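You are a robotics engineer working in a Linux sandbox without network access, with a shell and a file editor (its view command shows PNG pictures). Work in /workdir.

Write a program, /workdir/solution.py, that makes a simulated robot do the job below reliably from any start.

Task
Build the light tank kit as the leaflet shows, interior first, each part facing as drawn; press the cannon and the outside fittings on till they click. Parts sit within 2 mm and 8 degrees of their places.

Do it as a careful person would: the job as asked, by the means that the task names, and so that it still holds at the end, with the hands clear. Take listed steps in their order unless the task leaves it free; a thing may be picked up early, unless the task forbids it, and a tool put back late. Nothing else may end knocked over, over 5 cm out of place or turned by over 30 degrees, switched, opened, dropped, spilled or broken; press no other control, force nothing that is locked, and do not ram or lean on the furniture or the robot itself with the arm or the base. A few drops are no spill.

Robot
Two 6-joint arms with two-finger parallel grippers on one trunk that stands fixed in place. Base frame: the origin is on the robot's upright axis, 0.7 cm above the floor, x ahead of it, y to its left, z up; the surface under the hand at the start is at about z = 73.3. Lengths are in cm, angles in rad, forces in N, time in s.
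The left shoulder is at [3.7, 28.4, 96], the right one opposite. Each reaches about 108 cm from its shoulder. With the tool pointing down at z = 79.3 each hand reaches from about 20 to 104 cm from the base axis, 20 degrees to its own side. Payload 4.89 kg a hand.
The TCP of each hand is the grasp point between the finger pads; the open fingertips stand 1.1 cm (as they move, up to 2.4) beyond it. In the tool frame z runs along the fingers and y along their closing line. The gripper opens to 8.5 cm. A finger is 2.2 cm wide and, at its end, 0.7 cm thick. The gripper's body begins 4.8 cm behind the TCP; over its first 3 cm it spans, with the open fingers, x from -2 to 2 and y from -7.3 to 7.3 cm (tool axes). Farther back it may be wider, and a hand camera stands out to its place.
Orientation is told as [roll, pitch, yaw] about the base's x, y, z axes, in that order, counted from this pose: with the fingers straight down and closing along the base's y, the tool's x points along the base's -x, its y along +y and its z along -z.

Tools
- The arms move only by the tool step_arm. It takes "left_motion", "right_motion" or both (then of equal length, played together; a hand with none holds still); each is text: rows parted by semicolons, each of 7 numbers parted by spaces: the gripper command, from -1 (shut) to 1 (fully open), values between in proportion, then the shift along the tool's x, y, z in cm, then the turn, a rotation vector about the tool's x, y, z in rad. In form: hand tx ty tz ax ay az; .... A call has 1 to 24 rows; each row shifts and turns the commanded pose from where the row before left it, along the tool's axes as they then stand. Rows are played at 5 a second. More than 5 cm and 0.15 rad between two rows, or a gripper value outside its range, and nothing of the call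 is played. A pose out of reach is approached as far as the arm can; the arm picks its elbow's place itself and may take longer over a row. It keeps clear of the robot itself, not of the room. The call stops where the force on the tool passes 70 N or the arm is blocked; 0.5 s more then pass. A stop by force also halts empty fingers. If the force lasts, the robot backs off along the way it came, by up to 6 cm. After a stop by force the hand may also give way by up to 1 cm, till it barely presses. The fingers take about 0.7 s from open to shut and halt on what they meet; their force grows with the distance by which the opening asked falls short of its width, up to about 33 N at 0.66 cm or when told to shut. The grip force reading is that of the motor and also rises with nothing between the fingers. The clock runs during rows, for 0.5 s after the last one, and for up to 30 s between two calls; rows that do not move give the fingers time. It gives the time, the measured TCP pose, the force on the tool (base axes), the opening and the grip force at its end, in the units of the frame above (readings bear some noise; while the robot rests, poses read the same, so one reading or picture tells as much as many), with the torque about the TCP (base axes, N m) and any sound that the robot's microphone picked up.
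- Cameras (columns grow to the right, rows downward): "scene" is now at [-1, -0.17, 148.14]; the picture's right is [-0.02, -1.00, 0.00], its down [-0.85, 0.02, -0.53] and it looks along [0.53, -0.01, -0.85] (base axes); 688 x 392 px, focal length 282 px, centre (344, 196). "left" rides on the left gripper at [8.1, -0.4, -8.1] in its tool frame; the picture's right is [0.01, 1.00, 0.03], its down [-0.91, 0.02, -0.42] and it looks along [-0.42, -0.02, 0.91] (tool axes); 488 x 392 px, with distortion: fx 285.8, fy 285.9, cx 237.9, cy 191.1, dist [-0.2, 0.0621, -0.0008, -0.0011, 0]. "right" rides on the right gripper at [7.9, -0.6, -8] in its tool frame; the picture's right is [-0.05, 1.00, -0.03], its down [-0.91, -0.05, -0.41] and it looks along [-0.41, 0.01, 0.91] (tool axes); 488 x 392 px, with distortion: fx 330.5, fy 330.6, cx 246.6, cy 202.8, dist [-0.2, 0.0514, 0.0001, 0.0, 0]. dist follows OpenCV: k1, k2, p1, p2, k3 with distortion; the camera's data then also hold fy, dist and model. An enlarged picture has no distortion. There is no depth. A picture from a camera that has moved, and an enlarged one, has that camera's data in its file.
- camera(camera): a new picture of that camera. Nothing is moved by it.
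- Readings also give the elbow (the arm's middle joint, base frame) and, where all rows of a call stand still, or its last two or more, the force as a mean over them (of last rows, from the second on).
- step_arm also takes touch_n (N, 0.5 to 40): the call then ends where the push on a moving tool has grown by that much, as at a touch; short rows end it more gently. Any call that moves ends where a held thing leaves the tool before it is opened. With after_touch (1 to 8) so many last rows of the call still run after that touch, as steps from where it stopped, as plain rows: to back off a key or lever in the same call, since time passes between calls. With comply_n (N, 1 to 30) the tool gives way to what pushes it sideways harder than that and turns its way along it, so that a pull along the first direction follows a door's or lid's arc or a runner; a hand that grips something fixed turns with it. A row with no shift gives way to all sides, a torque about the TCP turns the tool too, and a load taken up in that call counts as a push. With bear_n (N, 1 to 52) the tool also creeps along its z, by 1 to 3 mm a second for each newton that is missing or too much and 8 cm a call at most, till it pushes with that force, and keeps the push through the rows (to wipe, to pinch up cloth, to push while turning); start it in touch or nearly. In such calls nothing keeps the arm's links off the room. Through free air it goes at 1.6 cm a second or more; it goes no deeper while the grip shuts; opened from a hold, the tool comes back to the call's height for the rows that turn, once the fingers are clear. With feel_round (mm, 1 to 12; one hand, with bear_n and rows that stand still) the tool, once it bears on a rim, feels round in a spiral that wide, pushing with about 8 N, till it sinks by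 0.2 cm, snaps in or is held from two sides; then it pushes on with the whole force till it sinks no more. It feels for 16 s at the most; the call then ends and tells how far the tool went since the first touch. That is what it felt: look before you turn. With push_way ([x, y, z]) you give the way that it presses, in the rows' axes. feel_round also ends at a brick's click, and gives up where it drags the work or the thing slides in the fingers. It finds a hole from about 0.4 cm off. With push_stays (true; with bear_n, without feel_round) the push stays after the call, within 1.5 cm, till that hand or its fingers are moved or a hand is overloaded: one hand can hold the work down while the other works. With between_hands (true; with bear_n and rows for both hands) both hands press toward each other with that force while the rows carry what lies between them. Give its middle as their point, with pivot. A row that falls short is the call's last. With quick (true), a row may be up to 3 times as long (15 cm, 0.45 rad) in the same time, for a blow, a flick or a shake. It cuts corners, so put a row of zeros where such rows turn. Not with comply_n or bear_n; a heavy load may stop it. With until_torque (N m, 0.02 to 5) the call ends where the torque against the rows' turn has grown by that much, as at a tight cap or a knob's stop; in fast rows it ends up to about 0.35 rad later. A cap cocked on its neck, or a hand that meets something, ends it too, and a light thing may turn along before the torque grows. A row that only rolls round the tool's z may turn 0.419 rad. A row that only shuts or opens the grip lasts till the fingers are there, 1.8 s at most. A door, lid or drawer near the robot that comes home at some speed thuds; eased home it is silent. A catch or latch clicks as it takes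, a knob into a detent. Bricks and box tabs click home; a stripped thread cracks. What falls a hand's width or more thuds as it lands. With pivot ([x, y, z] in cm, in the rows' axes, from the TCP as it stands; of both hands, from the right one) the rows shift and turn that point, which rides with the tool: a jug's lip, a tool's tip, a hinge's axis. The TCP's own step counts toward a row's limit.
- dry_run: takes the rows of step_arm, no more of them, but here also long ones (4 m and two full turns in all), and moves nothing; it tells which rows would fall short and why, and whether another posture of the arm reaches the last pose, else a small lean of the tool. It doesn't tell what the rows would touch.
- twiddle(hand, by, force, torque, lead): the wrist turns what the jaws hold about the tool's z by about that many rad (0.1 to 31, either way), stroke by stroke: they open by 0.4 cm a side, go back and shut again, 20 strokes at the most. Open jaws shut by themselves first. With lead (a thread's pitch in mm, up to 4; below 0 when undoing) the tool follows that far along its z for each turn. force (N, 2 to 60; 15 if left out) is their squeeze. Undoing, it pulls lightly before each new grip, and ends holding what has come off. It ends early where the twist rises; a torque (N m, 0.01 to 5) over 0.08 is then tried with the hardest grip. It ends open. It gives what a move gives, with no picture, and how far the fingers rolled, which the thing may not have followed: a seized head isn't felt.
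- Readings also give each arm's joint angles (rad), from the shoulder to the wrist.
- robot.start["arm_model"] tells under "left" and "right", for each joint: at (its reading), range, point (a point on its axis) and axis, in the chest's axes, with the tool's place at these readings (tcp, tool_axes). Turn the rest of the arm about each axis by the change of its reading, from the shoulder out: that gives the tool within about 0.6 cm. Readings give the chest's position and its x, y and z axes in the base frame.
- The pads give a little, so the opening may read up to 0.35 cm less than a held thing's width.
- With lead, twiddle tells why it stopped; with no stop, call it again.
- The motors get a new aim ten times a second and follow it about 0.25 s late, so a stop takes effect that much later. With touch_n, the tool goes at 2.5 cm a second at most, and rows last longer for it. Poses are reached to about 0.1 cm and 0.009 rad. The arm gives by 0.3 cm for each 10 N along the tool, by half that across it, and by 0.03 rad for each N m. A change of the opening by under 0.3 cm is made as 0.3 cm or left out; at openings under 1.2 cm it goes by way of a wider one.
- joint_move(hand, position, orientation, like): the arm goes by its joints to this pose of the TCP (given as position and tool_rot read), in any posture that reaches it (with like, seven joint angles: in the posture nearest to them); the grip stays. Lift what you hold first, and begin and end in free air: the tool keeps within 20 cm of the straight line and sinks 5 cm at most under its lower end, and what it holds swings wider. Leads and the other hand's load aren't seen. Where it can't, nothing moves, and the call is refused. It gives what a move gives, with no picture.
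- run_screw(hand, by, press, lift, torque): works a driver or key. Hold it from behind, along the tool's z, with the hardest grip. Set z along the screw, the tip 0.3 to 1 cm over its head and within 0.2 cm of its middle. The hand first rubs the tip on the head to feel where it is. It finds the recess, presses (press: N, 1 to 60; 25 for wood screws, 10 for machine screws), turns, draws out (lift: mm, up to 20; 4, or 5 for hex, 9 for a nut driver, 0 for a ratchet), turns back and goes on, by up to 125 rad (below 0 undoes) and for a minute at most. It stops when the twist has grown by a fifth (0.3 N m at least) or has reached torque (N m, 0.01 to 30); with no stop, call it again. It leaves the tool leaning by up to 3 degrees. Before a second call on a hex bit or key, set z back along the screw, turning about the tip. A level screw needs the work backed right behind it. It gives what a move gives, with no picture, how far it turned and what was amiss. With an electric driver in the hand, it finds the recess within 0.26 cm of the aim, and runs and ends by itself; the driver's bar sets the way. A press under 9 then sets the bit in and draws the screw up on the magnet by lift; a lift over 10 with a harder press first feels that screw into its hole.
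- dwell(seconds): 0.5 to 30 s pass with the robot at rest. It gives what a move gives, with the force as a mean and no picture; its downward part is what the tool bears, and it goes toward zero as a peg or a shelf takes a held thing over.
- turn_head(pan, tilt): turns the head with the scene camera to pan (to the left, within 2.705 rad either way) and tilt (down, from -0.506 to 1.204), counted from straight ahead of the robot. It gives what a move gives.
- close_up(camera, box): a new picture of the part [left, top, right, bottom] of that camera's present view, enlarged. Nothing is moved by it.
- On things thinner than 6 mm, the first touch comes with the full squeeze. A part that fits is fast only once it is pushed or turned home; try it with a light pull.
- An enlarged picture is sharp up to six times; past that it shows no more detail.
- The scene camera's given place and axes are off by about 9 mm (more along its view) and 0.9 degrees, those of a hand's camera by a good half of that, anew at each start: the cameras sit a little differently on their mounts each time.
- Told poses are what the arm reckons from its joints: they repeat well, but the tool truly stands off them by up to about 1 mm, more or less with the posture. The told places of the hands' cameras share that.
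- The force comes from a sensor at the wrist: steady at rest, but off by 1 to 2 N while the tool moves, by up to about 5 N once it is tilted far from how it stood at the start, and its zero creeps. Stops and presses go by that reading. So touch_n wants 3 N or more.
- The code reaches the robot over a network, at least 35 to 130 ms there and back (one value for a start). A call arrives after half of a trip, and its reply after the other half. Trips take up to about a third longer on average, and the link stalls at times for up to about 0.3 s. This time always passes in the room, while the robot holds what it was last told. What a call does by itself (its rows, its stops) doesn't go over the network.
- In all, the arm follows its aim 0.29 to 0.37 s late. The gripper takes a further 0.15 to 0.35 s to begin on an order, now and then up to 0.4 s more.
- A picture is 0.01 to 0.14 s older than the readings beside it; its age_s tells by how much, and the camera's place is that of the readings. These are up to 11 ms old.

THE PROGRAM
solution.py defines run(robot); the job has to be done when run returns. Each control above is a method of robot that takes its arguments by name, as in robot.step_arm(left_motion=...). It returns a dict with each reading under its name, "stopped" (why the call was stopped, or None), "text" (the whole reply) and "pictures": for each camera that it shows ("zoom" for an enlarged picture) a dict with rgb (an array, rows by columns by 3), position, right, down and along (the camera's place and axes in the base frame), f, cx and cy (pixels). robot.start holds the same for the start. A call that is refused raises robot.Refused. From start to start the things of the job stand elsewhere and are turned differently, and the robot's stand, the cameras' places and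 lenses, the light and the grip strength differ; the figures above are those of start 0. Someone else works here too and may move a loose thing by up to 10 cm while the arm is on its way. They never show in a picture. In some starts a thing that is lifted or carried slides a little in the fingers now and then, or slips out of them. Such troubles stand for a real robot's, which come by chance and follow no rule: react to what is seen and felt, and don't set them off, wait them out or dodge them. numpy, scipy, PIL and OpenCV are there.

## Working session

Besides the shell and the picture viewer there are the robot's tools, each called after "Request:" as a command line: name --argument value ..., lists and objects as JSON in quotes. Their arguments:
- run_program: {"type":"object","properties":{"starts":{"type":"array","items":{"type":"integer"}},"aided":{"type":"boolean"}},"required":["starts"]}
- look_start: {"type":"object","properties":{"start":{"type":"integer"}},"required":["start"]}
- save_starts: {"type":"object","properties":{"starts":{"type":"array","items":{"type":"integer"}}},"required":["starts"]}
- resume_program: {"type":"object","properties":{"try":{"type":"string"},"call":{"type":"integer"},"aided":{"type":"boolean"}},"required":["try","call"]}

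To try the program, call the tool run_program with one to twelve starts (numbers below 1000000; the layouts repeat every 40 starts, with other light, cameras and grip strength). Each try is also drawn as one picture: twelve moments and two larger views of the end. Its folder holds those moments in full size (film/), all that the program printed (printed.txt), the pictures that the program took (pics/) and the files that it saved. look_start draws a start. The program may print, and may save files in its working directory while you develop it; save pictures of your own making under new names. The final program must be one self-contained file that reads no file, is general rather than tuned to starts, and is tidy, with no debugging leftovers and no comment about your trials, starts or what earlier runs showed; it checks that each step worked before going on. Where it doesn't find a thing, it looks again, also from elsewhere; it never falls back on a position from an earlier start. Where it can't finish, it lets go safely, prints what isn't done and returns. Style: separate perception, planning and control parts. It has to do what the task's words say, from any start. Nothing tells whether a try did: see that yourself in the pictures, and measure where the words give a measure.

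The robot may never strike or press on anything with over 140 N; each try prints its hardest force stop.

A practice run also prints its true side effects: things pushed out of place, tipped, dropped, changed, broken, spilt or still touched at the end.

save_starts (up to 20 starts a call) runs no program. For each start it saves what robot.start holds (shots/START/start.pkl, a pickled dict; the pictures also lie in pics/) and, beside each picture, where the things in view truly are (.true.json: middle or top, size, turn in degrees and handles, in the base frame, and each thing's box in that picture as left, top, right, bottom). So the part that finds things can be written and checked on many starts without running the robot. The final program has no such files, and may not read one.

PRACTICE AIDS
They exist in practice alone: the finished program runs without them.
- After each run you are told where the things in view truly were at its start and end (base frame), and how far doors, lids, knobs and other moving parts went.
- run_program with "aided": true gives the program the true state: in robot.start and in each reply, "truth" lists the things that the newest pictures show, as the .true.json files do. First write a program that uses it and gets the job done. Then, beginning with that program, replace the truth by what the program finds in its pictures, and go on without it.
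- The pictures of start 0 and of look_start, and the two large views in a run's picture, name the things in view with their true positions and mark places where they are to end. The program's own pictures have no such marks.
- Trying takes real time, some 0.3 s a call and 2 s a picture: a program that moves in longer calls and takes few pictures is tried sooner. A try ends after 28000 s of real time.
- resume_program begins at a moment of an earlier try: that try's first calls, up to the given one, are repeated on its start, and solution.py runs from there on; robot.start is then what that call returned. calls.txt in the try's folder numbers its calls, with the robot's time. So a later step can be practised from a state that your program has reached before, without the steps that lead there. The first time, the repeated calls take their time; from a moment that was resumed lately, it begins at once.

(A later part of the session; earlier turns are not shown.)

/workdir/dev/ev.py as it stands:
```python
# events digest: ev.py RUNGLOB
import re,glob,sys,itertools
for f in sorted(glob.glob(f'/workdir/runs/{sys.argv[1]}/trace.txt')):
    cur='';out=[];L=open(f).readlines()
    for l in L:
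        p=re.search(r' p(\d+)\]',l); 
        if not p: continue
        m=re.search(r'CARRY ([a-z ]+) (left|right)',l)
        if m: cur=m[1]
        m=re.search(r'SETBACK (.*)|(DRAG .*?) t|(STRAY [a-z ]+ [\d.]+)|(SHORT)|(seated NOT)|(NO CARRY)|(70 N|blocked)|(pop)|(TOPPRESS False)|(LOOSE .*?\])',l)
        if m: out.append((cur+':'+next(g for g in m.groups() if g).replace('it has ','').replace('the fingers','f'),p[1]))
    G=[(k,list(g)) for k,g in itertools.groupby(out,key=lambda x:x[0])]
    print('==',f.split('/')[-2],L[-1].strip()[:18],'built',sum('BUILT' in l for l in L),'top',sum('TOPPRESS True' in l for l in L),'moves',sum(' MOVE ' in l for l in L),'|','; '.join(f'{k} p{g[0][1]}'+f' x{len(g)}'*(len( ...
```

```bash
cd /workdir/dev && python ev.py '030*' 2>&1 | cut -c1-220 | tail -80; ls /workdir/runs | tail -12
```

```text
== 030_start40 [1340 p189] END built 19 top 0 moves 4 | drum:slipped from f p153
== 030_start41 [1400 p171] END built 19 top 0 moves 3 | gearbox:slipped from f p31; gearbox:STRAY gearbox 0.42 p42; hatch:seated NOT p140
== 030_start42 [1527 p206] END built 19 top 0 moves 5 | gearbox:f did not get hold of it p30; turret deck:slipped from f p99 x2
== 030_start43 [1560 p196] END built 19 top 1 moves 5 | grille deck:it meets something over its seat p90; drum:moved p178
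== 030_start44 [1366 p198] END built 19 top 0 moves 6 | hatch:seated NOT p128; crate:slipped from f p137; drum:slipped from f p160
== 030_start67 [1842 p274] END built 20 top 0 moves 8 | :its views do not agree p17; exhaust deck:it does not go onto its pegs p113; cupola:seated NOT p167; hatch:the tank has moved p181; hatch:LOOSE ['turret'] p194; hat
== 030_start69 [1488 p192] END built 19 top 0 moves 3 | exhaust deck:it does not go onto its pegs p92
== 030_start74 [1501 p188] END built 19 top 2 moves 4 | crate:slipped from f p140
== 030_start79 [1518 p181] END built 19 top 0 moves 3 | gearbox:moved p33
029_start69
029_start74
029_start79
030_start40
030_start41
030_start42
030_start43
030_start44
030_start67
030_start69
030_start74
030_start79
```

```bash
cd /workdir && for d in runs/030*; do echo $d $(grep -c BUILT $d/trace.txt) $(grep rss $d/trace.txt | tail -1 | cut -c1-150); done; ls runs/030_start40; tail -5 runs/030_start40/trace.txt | cut -c1-250; free -m
```

```text
runs/030_start40 19 [1333 p187] BUILT drum rss322/429
runs/030_start41 19 [1387 p169] BUILT drum rss305/305
runs/030_start42 19 [1514 p204] BUILT drum rss329/361
runs/030_start43 19 [1552 p194] BUILT drum rss309/398
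runs/030_start44 19 [1358 p196] BUILT drum rss358/395
runs/030_start67 20 [1834 p272] BUILT drum rss330/409
runs/030_start69 19 [1479 p190] BUILT drum rss306/340
runs/030_start74 19 [1488 p186] BUILT drum rss319/429
runs/030_start79 19 [1509 p179] BUILT drum rss308/344
calls.txt
film
film.png
pics
printed.txt
rec.pkl
solution.py
trace.txt
[1329 p186]   let go at [ 0.08  0.07 -0.14] [  -0.1    0.4 -179.8]deg 3.76
[1333 p187]   seated 0.77 [ 0.02 -0.01 -0.  ] [0.  0.  0.1]deg* | 0.65 [-0.02 -0.21 -0.02] [-7.7  1.1  0.7]deg
[1333 p187] BUILT drum rss322/429
[1337 p189]  REVIEW  [] nose dec 0.70; exhaust  0.75; grille d 0.75; turret 0.57;
[1340 p189] END
               total        used        free      shared  buff/cache   available
Mem:            3984         350        3661          13         192        3633
Swap:              0           0           0
```

```bash
cd /workdir && ls -la runs/030_start40 runs/030_start41; cat runs/030_start40/printed.txt | head; tail -3 runs/030_start40/calls.txt | cut -c1-200; du -sh runs; df -h /workdir | tail -1; cd dev; python ev.py '030_start67' | fold -w 200
```

```text
runs/030_start40:
total 2252
drwxr-xr-x   4 agent agent    4096 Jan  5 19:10 .
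drwxr-xr-x 130 agent agent    4096 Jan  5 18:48 ..
-rw-r--r--   1 agent agent   11657 Jan  1  1970 calls.txt
drwxr-xr-x   2 agent agent    4096 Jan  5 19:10 film
-rw-r--r--   1 agent agent 1446329 Jan  1  1970 film.png
drwxr-xr-x   2 agent agent   16384 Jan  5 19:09 pics
-rw-r--r--   1 agent agent       0 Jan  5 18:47 printed.txt
-rw-r--r--   1 agent agent  646707 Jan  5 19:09 rec.pkl
-rw-r--r--   1 agent agent  137335 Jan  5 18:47 solution.py
-rw-r--r--   1 agent agent   23753 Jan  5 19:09 trace.txt

runs/030_start41:
total 2072
drwxr-xr-x   4 agent agent    4096 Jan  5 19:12 .
drwxr-xr-x 130 agent agent    4096 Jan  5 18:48 ..
-rw-r--r--   1 agent agent   11253 Jan  1  1970 calls.txt
drwxr-xr-x   2 agent agent    4096 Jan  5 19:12 film
-rw-r--r--   1 agent agent 1321820 Jan  1  1970 film.png
drwxr-xr-x   2 agent agent   12288 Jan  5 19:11 pics
-rw-r--r--   1 agent agent       0 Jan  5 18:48 printed.txt
-rw-r--r--   1 agent agent  590594 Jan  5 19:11 rec.pkl
-rw-r--r--   1 agent agent  137335 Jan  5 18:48 solution.py
-rw-r--r--   1 agent agent   23400 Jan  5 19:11 trace.txt
557 1170.6 s step_arm
558 1170.7 s close_up
559 1175.0 s step_arm
6.1G	runs
/dev/vda        252G  7.8G   74G  10% /
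== 030_start67 [1842 p274] END built 20 top 0 moves 8 | :its views do not agree p17; exhaust deck:it does not go onto its pegs p113; cupola:seated NOT p167; hatch:the tank has moved p181; hatch:LOOSE 
['turret'] p194; hatch:STRAY turret 0.60 p198; hatch:seated NOT p210; drum:slipped from f p235
```

```bash
cd /workdir && grep -n "tank has moved" runs/030_start67/trace.txt; n=$(grep -n "tank has moved" runs/030_start67/trace.txt | head -1 | cut -d: -f1); sed -n "$((n-45)),$((n+45))p" runs/030_start67/trace.txt | cut -c1-210
```

```text
289:[1282 p181] SETBACK the tank has moved
[1097 p150] BUILT cannon rss327/333
[1107 p152]  seen2 searchlight 0.62 [ 89.8 -25.   75.9] t85 | unseen []
[1115 p154]  seen4 searchlight 0.60 [ 89.9 -25.   75.9] t86 | unseen []
[1116 p154] CARRY searchlight right c8.1 t56/30 X z0.10 w2.14 f0.56 o1.1 MOVE [72.39 -9.54 76.23]
[1122 p155]   pre 0.79 [-0.09  0.01 -0.1 ] [-0.  -0.8 -0. ]deg
[1125 p155]   held 2.16 [-0.02  0.   -0.04] [0. 0. 0.]deg
[1137 p155]       right  stopped in row 16 (right hand): changed by as much as was asked; the comm  [70.58 -9.58 77.99] [0.2, -1.9, 0.1] 2.16
[1137 p155]   let go at [16.57 -9.94 -8.24] [  0.   -0.4 141.4]deg 2.16
[1145 p157]  seen2 searchlight 0.69 [72.2 -9.6 76.2] t0 | unseen []
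[1146 p157] CARRY searchlight right c1.7 t0/0 Y z0.53 w1.36 f0.00 o1.1 SEAT
[1150 p158]   pre 0.79 [ 0.02 -0.08 -0.  ] [ 0.   0.1 -0.2]deg
[1153 p158]   held 1.31 [-0.06  0.    0.04] [0. 0. 0.]deg
[1164 p159]   load 0.65 [ 0.05 -0.12  0.  ] [-0.   0.   0.5]deg*
[1164 p159]   tank 0.81 [-0.17  0.03  0.11] [ 0.  -0.   0.1]deg
[1167 p160]   load 0.50 [-0.03  0.04  0.  ] [0. 0. 0.]deg*
[1167 p160]   tank 0.78 [ 0.01 -0.01 -0.  ] [ 0. -0.  0.]deg
[1174 p160]       right  stopped in row 13 (right hand): changed by as much as was asked; the comm snap [70.01  9.58 87.  ] [-0.1, -0.6, 0.7] 1.31
[1177 p160]       right push   [70.01  9.58 87.  ] [0.3, -0.3, 0.6] 1.31
[1181 p160]       right bear3   [70.    9.58 86.99] [-0.3, -1.0, 2.6] 1.31
[1181 p160]   let go at [ 0.06 -0.01 -0.04] [ 0.  -0.4 -0.2]deg 1.31
[1186 p161]   seated 0.81 [ 0.01 -0.07 -0.  ] [ 0.  -0.   1.2]deg* | 0.79 [ 0.05 -0.06 -0.07] [ 0.5 -0.3  1.7]deg
[1186 p161] BUILT searchlight rss329/333
[1195 p163]  seen2 cupola 0.59 [67.9 41.4 75.6] t24 | unseen []
[1197 p163] CARRY cupola left c2.4 t24/0 Y z0.40 w2.62 f0.00 o1.1 SEAT
[1201 p164]   pre 0.75 [-0.   -0.01  0.  ] [-0.3  0.2  0.6]deg
[1205 p164]   held 2.59 [-0.04  0.   -0.01] [0. 0. 0.]deg
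[1214 p165]   load 0.65 [-0.02  0.01  0.  ] [-0.  0.  0.]deg*
[1214 p165]   tank 0.68 [ 0.08 -0.01 -0.08] [-0.   0.   0.3]deg
[1217 p166]   load 0.67 [0. 0. 0.] [ 0.  0. -0.]deg*
[1218 p166]   tank 0.61 [0.01 0.   0.  ] [-0.   0.1 -0.1]deg
[1223 p166]       left  stopped in row 12 (left hand): changed by as much as was asked; the comma snap [70.22 13.25 86.74] [-0.3, -0.2, -1.9] 2.59
[1225 p166]       left push   [70.22 13.25 86.74] [-0.1, -0.2, -1.7] 2.59
[1229 p166]       left bear3   [70.25 13.24 86.71] [-1.4, 0.6, 3.0] 2.59
[1229 p166]   let go at [0.05 0.03 0.06] [-0.3 -0.2 -0.1]deg 2.59
[1238 p167]   seated NOT 0.05 [-0.29  0.03  0.  ] [-0.   0.  -0.2]deg | 0.08 [-0.4  -0.06  0.38] [ -4.8 -10.9   7.7]deg
[1239 p167] BUILT cupola rss332/333
[1243 p169]  seen2 hatch 0.84 [59.1 11.2 75.8] t0 | unseen []
[1245 p169] CARRY hatch left c2.6 t0/0 X z0.20 w2.04 f0.00 o1.1 SEAT
[1249 p170]   pre 0.85 [-0.04  0.02  0.  ] [-0.   0.  -0.4]deg
[1253 p170]   held 2.03 [0.01 0.   0.04] [0. 0. 0.]deg
[1257 p171]   load 0.74 [ 0.02 -0.01  0.  ] [-0.  0. -0.]deg*
[1257 p171]   tank 0.29 [-0.01 -0.03  0.08] [-0.   0.2  0.1]deg
[1261 p172]   load 0.77 [-0.01  0.03  0.  ] [0. 0. 0.]deg*
[1262 p172]   tank 0.22 [ 0.07  0.04 -0.07] [ 0.   0.  -0.1]deg
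[1282 p181]  seen1 crate 0.69; crate 0.65; drum 0.59; drum 0.49 | unseen []
[1282 p181] SETBACK the tank has moved
[1296 p181]       left  stopped in row 17 (left hand): changed by as much as was asked; the comma  [46.91 21.35 77.82] [0.4, 0.0, -0.7] 2.03
[1296 p181]   let go at [-28.5  -14.81  -6.15] [  0.5   0.  -84. ]deg 2.03
[1311 p190]  seen1 hatch 0.88; crate 0.71; crate 0.64; drum 0.60; drum 0.49 | unseen []
[1319 p192]  seen2 hatch 0.84 [46.9 21.3 75.8] t0 | unseen []
[1324 p194]  REVIEW LOOSE ['turret'] nose dec 0.57; exhaust  0.71; grille d 0.70; turret 0.08;
[1331 p196]  seen2  | unseen ['turret']
[1343 p198]  seen4  | unseen ['turret']
[1365 p198]  STRAY turret 0.60 (array([71.8,  7.4, 83.9]), array([-0.14, -0.13,  0.98]))
[1366 p198] CARRY turret left c1.0 t11/0 Y z0.96 w5.37 f0.00 o1.1 SEAT
[1384 p199]   pre 0.62 [ 0.01 -0.01  0.01] [-0.   0.1  0. ]deg
[1389 p199]   held 5.44 [ 0.03  0.   -0.02] [0. 0. 0.]deg
[1392 p200]   load 0.59 [ 0.01 -0.02  0.01] [-0.1 -0.1  0.1]deg*
[1392 p200]   tank 0.74 [ 0.02  0.02 -0.05] [0.  0.  0.2]deg
[1395 p201]   load 0.54 [ 0.02 -0.    0.01] [-0.1 -0.1  0.1]deg*
[1395 p201]   tank 0.69 [ 0.02 -0.02  0.01] [ 0.1 -0.1 -0.1]deg
[1401 p201]       left  stopped in row 14 (left hand): changed by as much as was asked; the comma  [70.41 11.55 84.33] [0.1, 0.6, -1.2] 5.44
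[1401 p201]   let go at [0.06 0.01 0.06] [-0.1 -0.2  0. ]deg 5.44
[1404 p202]   seated 0.64 [0.02 0.03 0.01] [0.1 0.1 0.3]deg* | 0.69 [-0.04  0.02  0.13] [-0.   0.3  0.4]deg
[1405 p202] BUILT turret rss343/398
[1410 p204]  seen2 hatch 0.88 [46.9 21.3 75.8] t0 | unseen []
[1416 p206]  REVIEW  [] nose dec 0.67; exhaust  0.70; grille d 0.72; turret 0.55;
[1417 p206] CARRY hatch left c2.2 t0/0 X z0.35 w2.04 f0.00 o1.1 SEAT
[1420 p207]   pre 0.83 [-0.03  0.04  0.  ] [ 0.   0.1 -0.1]deg
[1424 p207]   held 2.03 [ 0.05 -0.   -0.  ] [0. 0. 0.]deg
[1431 p208]   load 0.83 [-0.07 -0.01  0.  ] [-0. -0. -0.]deg*
[1431 p208]   tank 0.51 [ 0.04 -0.01  0.06] [-0.2  0.2  0.2]deg
[1435 p209]   load 0.66 [-0.    0.04  0.  ] [0. 0. 0.]deg*
[1435 p209]   tank 0.52 [ 0.01  0.03 -0.03] [-0.1  0.1 -0. ]deg
[1441 p209]       left  stopped in row 13 (left hand): changed by as much as was asked; the comma snap [76.4   8.49 83.98] [-0.1, 0.4, -0.1] 2.03
[1443 p209]       left push   [76.39  8.49 83.98] [-0.1, 0.5, -0.6] 2.03
[1447 p209]       left bear3   [76.43  8.47 83.98] [-0.1, 0.1, 3.4] 2.03
[1447 p209]   let go at [ 0.01  0.03 -0.04] [ -0.2   0.3 -30. ]deg 2.03
[1452 p210]   seated NOT 0.66 [ 0.02 -0.04 -0.  ] [-0.  -0.  -0.1]deg | 0.80 [ 0.1  0.1 -0.3] [-1.3 -0.2 -4.7]deg*
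[1452 p210] BUILT hatch rss344/398
[1458 p212]  REVIEW  [] nose dec 0.65; turret d 0.62; exhaust  0.72; grille d 0.74; turret 0.56;
[1467 p214]  seen2 crate 0.72 [ 95.7 -13.9  76. ] t0 | unseen []
[1469 p214] CARRY crate right c1.7 t15/15 Y z0.69 w1.79 f0.00 o1.1 MOVE [86.37 -4.48 75.97]
[1473 p215]   pre 0.72 [ 0.01 -0.01  0.  ] [ 0.1 -0.1  0. ]deg
[1477 p215]   held 1.80 [-0.02  0.   -0.01] [0. 0. 0.]deg
[1486 p215]       right  stopped in row 18 (right hand): changed by as much as was asked; the comm  [86.08 -4.51 78.46] [-0.1, -1.7, 0.7] 1.8
[1486 p215]   let go at [22.68 -3.14 -4.1 ] [ 0.6 -0.9 51.2]deg 1.8
[1500 p217]  seen2 crate 0.73 [86.3 -4.6 76. ] t0 | unseen []
[1501 p217] CARRY crate right c1.8 t0/0 X z0.43 w4.34 f0.00 o1.1 SEAT
[1509 p218]   pre 0.63 [-0.12 -0.14  0.  ] [-0.  -0.1 -0.4]deg
[1513 p218]   held 4.36 [ 0.05 -0.   -0.03] [0. 0. 0.]deg
```

```bash
cd /workdir && awk '$2>1215 && $2<1260' runs/030_start67/calls.txt; ls runs/030_start67/pics | sed -n 325,345p; sed -n 1,60p dev/lib.py
```

```text
577 1245.1 s step_arm
578 1245.2 s close_up
579 1248.1 s step_arm
580 1250.3 s step_arm
581 1252.6 s step_arm
582 1252.7 s close_up
583 1254.9 s step_arm
584 1255.0 s close_up
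585 1258.6 s step_arm
543_zoom.json
543_zoom.png
549_zoom.json
549_zoom.png
552_zoom.json
552_zoom.png
554_zoom.json
554_zoom.png
556_zoom.json
556_zoom.png
561_zoom.json
561_zoom.png
564_zoom.json
564_zoom.png
570_zoom.json
570_zoom.png
572_zoom.json
572_zoom.png
574_zoom.json
574_zoom.png
576_zoom.json
import re,sys
from util import *
def source(*pre): return ''.join(open(f).read() for f in sorted(glob.glob('/workdir/dev/src/*.py')) if not pre or os.path.basename(f)[0] in pre)
open('/tmp/all_src.py','w').write(source())
exec(compile(source(),'/tmp/all_src.py','exec'))
SCALES=np.load('/workdir/dev/scales.npy')*1.004
np.set_printoptions(suppress=True,precision=3,linewidth=170)
def draw(view,bodies,others=(),g=.7,k=1):
    im=np.ascontiguousarray(gam(view.rgb,g))
    if k!=1: im=cv2.resize(im,None,fx=k,fy=k,interpolation=cv2.INTER_CUBIC)
    for b in bodies:
        m=EdgeMatch(b,view,0.06,[o for o in others if o is not b],gap=4)
        for p,f in zip(m.pixels,m.found()):
            cv2.circle(im,tuple(np.round(((p+.5)*k-.5)*16).astype(int)),14,(0,255,0) if f>.5 else (255,0,255),-1,cv2.LINE_AA,4)
    return im
def truepose(t,shape): 
    R=turn(Z*np.radians(t['yaw'])); return pose(R,np.array(t['centre'])-R@shape.middle)
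NAMES={'hull':'tank lower hull','gearbox':'model gearbox','seat':'model seat','shell_bin':'shell bin','engine':'model engine','radiator':'model radiator','fuel_cell':'model fuel cell','nose_deck':'tank nose deck','turret_deck':'tank turret deck','grille_deck':'tank grille deck','exhaust_deck':'tank exhaust deck','turret':'tank turret','cannon':'model cannon','cupola':'tank cupola','searchlight':'model searchlight','hatch':'round tank hatch'}
MOS=(0,1,2,5,8,9,15,17,22,26,27,39)
def mosaic(st):
    L=loadrun(f'008_start{st}')['log']; w=[p for p in L if p['tag']=='wide'][0]; H,W=w['rgb'].shape[:2]
    big=cv2.resize(w['rgb'],None,fx=5,fy=5,interpolation=cv2.INTER_CUBIC); f,cx,cy=w['f']*5,w['cx']*5,w['cy']*5
    ref=big.copy()
    for p in L:
        if p['tag']!='tile': continue
        k=f/p['f']; M=np.array([[k,0,cx-.5-k*(p['cx']-.5)],[0,k,cy-.5-k*(p['cy']-.5)]])
        im=cv2.warpAffine(p['rgb'],M,(5*W,5*H),flags=cv2.INTER_CUBIC,borderMode=cv2.BORDER_REPLICATE); m=cv2.warpAffine(np.ones(p['rgb'].shape[:2],np.uint8),M,(5*W,5*H),flags=cv2.INTER_NEAREST)>0
        big[m]=np.clip(im[m]*(ref[m].mean(0)/im[m].mean(0)),0,255)
    return dict(w,rgb=big,f=f,cx=cx,cy=cy),w,L[0]
TN={'gearbox':'model gearbox','seat':'model seat','shell bin':'shell bin','engine':'model engine','radiator':'model radiator','fuel cell':'model fuel cell','nose deck':'tank nose deck','turret deck':'tank turret deck','grille deck':'tank grille deck','exhaust deck':'tank exhaust deck','turret':'tank turret','cannon':'model cannon','cupola':'tank cupola','searchlight':'model searchlight','hatch':'round tank hatch','crate':'model locker','drum':'model fuel drum'}
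def fakeworld(st):
    d=pickle.load(open('/workdir/dev/worlds.pkl','rb'))[st]; s=SCALES[st]; T=truth(st); rng=np.random.default_rng(st)
    bx=lambda q: Body(Shape([block('rust',*zip(q[0],q[1]))]),q[2])
    W=World(bx(d['t']),bx(d['b']),Body(Shape(leaflet_solids()),d['l']),Body(Shape(hull_solids()).scaled(s),d['h']),parts=kit_parts(s))
    for p in W.parts:
        t=T.get(TN[p.kind.name])
        if t:
            R=turn(Z*np.radians(t['yaw']))@(resting_turns(p.shape,1)[1] if t['tilt']>60 else np.eye(3)); c=np.array(t['centre'])
            b=laid_at(p.shape,R,c)[0]; p.body=b.moved(shift(Z*(W.ground(b.points).max()-c[2])))
        else:
            while True:
                c=apply(W.board.pose,rng.uniform(W.board.shape.low-[2,12,0],W.board.shape.high+[6,0,0])); c[2]=W.level
                b=laid_at(p.shape,turn(Z*rng.uniform(0,7))@resting_turns(p.shape,1)[p.kind.name=='drum'],c)[0]
                if gap(apply(b.pose,b.shape.skeleton),W.things(),2)>1: break
            p.body=b.moved(shift(Z*(W.ground(b.points).max()-c[2])))
    return W
def rec(name):
    d=sorted(glob.glob(f'/workdir/runs/{name}'))[-1]; R=pickle.load(open(d+'/rec.pkl','rb'))
    f=[x for x in sorted(glob.glob(d+'/pics/*.png'),key=lambda x:int(os.path.basename(x).split('_')[0])) if not os.path.basename(x).startswith('000')]
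    assert len(f)==len(R),(len(f),len(R))
    for p,x in zip(R,f): p['file']=x; p['T']={t['name']:t for t in (p['truth'] or [])}
    return {p['n']:p for p in R}
def recview(p):
    s=p['state']; c=p['cam']; A=s['arms']
    bl=arm_bodies(c,*A[c][:2])[:1] if c in A else [TRUNK]+[b for k in A for b in arm_bodies(k,*A[k][:2])]
    return View(dict(p['pic'],rgb=np.array(Image.open(p['file']).convert('RGB'))),s['errors'].get(c),bl,s['greens'].get(c))
def recworld(p):
    d=p['state']; bx=lambda q: Body(Shape([block('rust',*zip(q[0],q[1]))]),q[2])
    W=World(bx(d['t']),bx(d['b']),Body(Shape(leaflet_solids()),d['l']),Body(Shape(hull_solids()).scaled(d['size']),d['h']),parts=kit_parts(d['size']))
    for part,(po,bi) in zip(W.parts,d['parts']):
```

```bash
cd /workdir/dev && cat src/k_control.py
```

```text
# ======================================================================================
# Control: the arms and the cameras
# ======================================================================================

class Setback(Exception):
    """A step didn't work; the job may go on after a fresh look."""


class Arm:
    """One arm: its moves, its fingers and the part that they hold."""

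    STILL = np.zeros(6)

    def __init__(self, robot, side):
        self.robot, self.side, self.reading = robot, side, robot.start
        self.asked_opening = WIDEST
        self.tip_error = np.eye(4)    # where the fingers truly are, from where they are told to be
        self.part = self.grasp = None
        self.clicked = False          # whether the part that it handled last is clicked home

    @property
    def tool(self):
        rotation = Rotation.from_euler('xyz', self.reading[f'{self.side}_tool_rot']).as_matrix()
        return pose(rotation @ DOWN, self.reading[f'{self.side}_position']) @ self.tip_error

    @property
    def downward(self):
        return (-self.tool[2, :3]).tolist()

    @property
    def force(self):
        return np.array(self.reading[f'{self.side}_contact_force'])

    @property
    def opening(self):
        return float(np.clip(self.reading[f'{self.side}_opening'], 0, WIDEST))

    @property
    def load(self):
        return Body(self.part.shape, self.tool @ inverse(self.grasp.hold))

    @property
    def bodies(self):
        return arm_bodies(self.side, self.tool, self.opening)

    @property
    def outline(self):
        """Points of the fingers and their load, in the tool's frame."""
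        points = gripper_points(round(self.opening, 1), round(self.asked_opening, 1))
        return np.vstack([points, apply(inverse(self.grasp.hold), self.part.shape.skeleton)]) if self.part else points

    def _play(self, steps, **options):
        """Plays shifts and turns as rows; tells whether they ran to their end."""
        command = 2 * self.asked_opening / WIDEST - 1
        for first in range(0, len(steps), 24):
            rows = '; '.join(' '.join(f'{n:.4f}' for n in (command, *step)) for step in steps[first:first + 24])
            self.reading = self.robot.step_arm(**{f'{self.side}_motion': rows}, **options)
            for sound in re.findall('snap|click|pop', str(self.reading.get('heard'))):
                self.clicked = sound != 'pop'
            if self.reading['stopped']:
                return False
        return True

    def follow(self, tools, rests=2, **options):
        told = [tool @ inverse(self.tip_error) for tool in (self.tool, *tools)]
        changes = [inverse(before) @ after for before, after in zip(told, told[1:])]
        steps = [np.r_[change[:3, 3], turn_vector(change)] for change in changes]
        return self._play([step for step in steps if np.abs(step).max() > 1e-4] + [self.STILL] * rests, **options)

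    def creep(self, *goals, stride=0.5, touch=6.0):
        """Moves straight through the goals till something is touched; tells whether nothing was."""
        return self.follow(glide_through(self.side, [self.tool, *goals], stride), touch_n=touch)

    def rise(self, height):
        self.follow(glide(self.side, self.tool, shift(Z * height) @ self.tool, 1.0))

    def rest_lightly(self):
        """Lets the hand bear with next to no force on what it touches or presses."""
        self._play([self.STILL] * 5, bear_n=3, push_way=self.downward)

    def wipe(self, way):
        """Moves the hand a way over the table while it bears lightly on what it touches."""
        count = int(np.linalg.norm(way) / 0.5) + 1
        self._play([np.r_[way / count @ self.tool[:3, :3], 0, 0, 0]] * count, bear_n=4, push_way=self.downward)

    def press_down(self, limit, depth):
        """Presses till a click, a force limit or a depth, giving way sideways, and eases off."""
        def push(vector):
            return self._play([np.r_[vector @ self.tool[:3, :3], 0, 0, 0], self.STILL])

        start, given = self.tool, np.zeros(3)
        for _ in range(16):
            if self.clicked or self.force[2] > limit or (start - self.tool)[2, 3] > depth:
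                break
            aside = 0.013 * self.force * [1, 1, 0]
            given += aside
            if not push(aside - Z * np.clip((limit - self.force[2]) / 30, 0.1, 0.3)):
                return
        push((self.tool - start)[:3, 3] * [1, 1, 0] - given + Z * self.force[2] / 45)
        self.rest_lightly()

    def set_fingers(self, opening):
        self.asked_opening = min(opening, WIDEST)
        self._play([self.STILL] * 3)

    def check_grip(self):
        if abs(self.opening - self.grasp.width) > 0.35:
            self.set_fingers(0)
        if self.opening < 0.3:
            self.part.lost_at = self.load.middle
            self.let_go()
            raise Setback('it has slipped from the fingers')
        if abs(self.opening - self.grasp.width) > 0.35:
            self.grasp = Grasp(self.grasp.hold, self.opening)
            raise Setback('it has turned in the fingers')

    def let_go(self):
        self.set_fingers(self.opening + RELEASE)
        self.part = self.grasp = None


class Eyes:
    """The cameras, and what has been learnt about them."""

    ZOOM = 6

    def __init__(self, robot, arms):
        self.robot, self.arms, self.lenses = robot, arms, robot.start['pictures']
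        self.mounts = {side: inverse(arm.tool) @ camera_frame(self.lenses[side]) for side, arm in arms.items()}
        self.errors, self.greens = {}, {}

    def _enlarged(self, camera, low, high):
        size = np.array(self.lenses[camera]['rgb'].shape[1::-1])
        low = np.clip(np.floor(low), 0, size - 40).astype(int)
        high = np.clip(np.ceil(high), low + 40, size).astype(int)
        return self.robot.close_up(camera=camera, box=[*low.tolist(), *high.tolist()])['pictures']['zoom']

    def _view(self, camera, picture):
        blockers = self.arms[camera].bodies[:1] if camera in self.arms else \
            [TRUNK, *(body for arm in self.arms.values() for body in arm.bodies)]
        return View(picture, self.errors.get(camera), blockers, self.greens.get(camera))

    def from_hand(self, arm, point, radius):
        """A view from an arm's camera of what lies within a radius of a point."""
        lens = self.lenses[arm.side]
        local = apply(inverse(arm.tool @ self.mounts[arm.side]), point)
        flat = local[:2] / local[2]
        bent = np.polyval([*lens.get('dist', (0, 0))[1::-1], 1], flat @ flat)
        middle = flat * bent * lens['f'] + (lens['cx'], lens['cy'])
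        half = max(radius / local[2] * lens['f'], 33) * np.array([1.24, 1])
        return self._view(arm.side, self._enlarged(arm.side, middle - half, middle + half))

    def turn_head_to(self, point):
        sight = point - self.lenses['scene']['position']
        self.robot.turn_head(pan=float(heading(sight)), tilt=float(np.arctan2(-sight[2], np.hypot(*sight[:2]) + 5)))

    def from_head(self):
        return self._view('scene', self.robot.camera(camera='scene')['pictures']['scene'])

    def panorama(self, points):
        """The head's view round some points, pieced together from enlarged pictures."""
        picture = self.robot.camera(camera='scene')['pictures']['scene']
        wide = self._view('scene', picture)
        tile, pixels = wide.size // self.ZOOM, wide.project(points)
        low = np.maximum(pixels.min(0) - 10, 0).astype(int)
        high = np.minimum(pixels.max(0) + 10, wide.size).astype(int)
        rgb = cv2.resize(wide.rgb[low[1]:high[1], low[0]:high[0]], None, fx=self.ZOOM, fy=self.ZOOM)
        centre = (wide.centre + 0.5 - low) * self.ZOOM
        for cell in np.unique((pixels[wide.shows(pixels)] - low) // tile, axis=0):
            piece = self._view('scene', self._enlarged('scene', low + cell * tile - 1, low + (cell + 1) * tile + 1))
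            factor = wide.focal * self.ZOOM / piece.focal
            placing = np.column_stack([factor * np.eye(2), centre - 0.5 - factor * piece.centre])
            inside = cv2.warpAffine(np.ones(piece.size[::-1], np.float32), placing, rgb.shape[1::-1]) > 0.999
            colours = cv2.warpAffine(piece.rgb, placing, rgb.shape[1::-1])[inside]
            rgb[inside] = colours * rgb[inside].mean(0) / colours.mean(0)
        return self._view('scene', dict(picture, rgb=rgb, f=wide.focal * self.ZOOM, cx=centre[0], cy=centre[1]))
```

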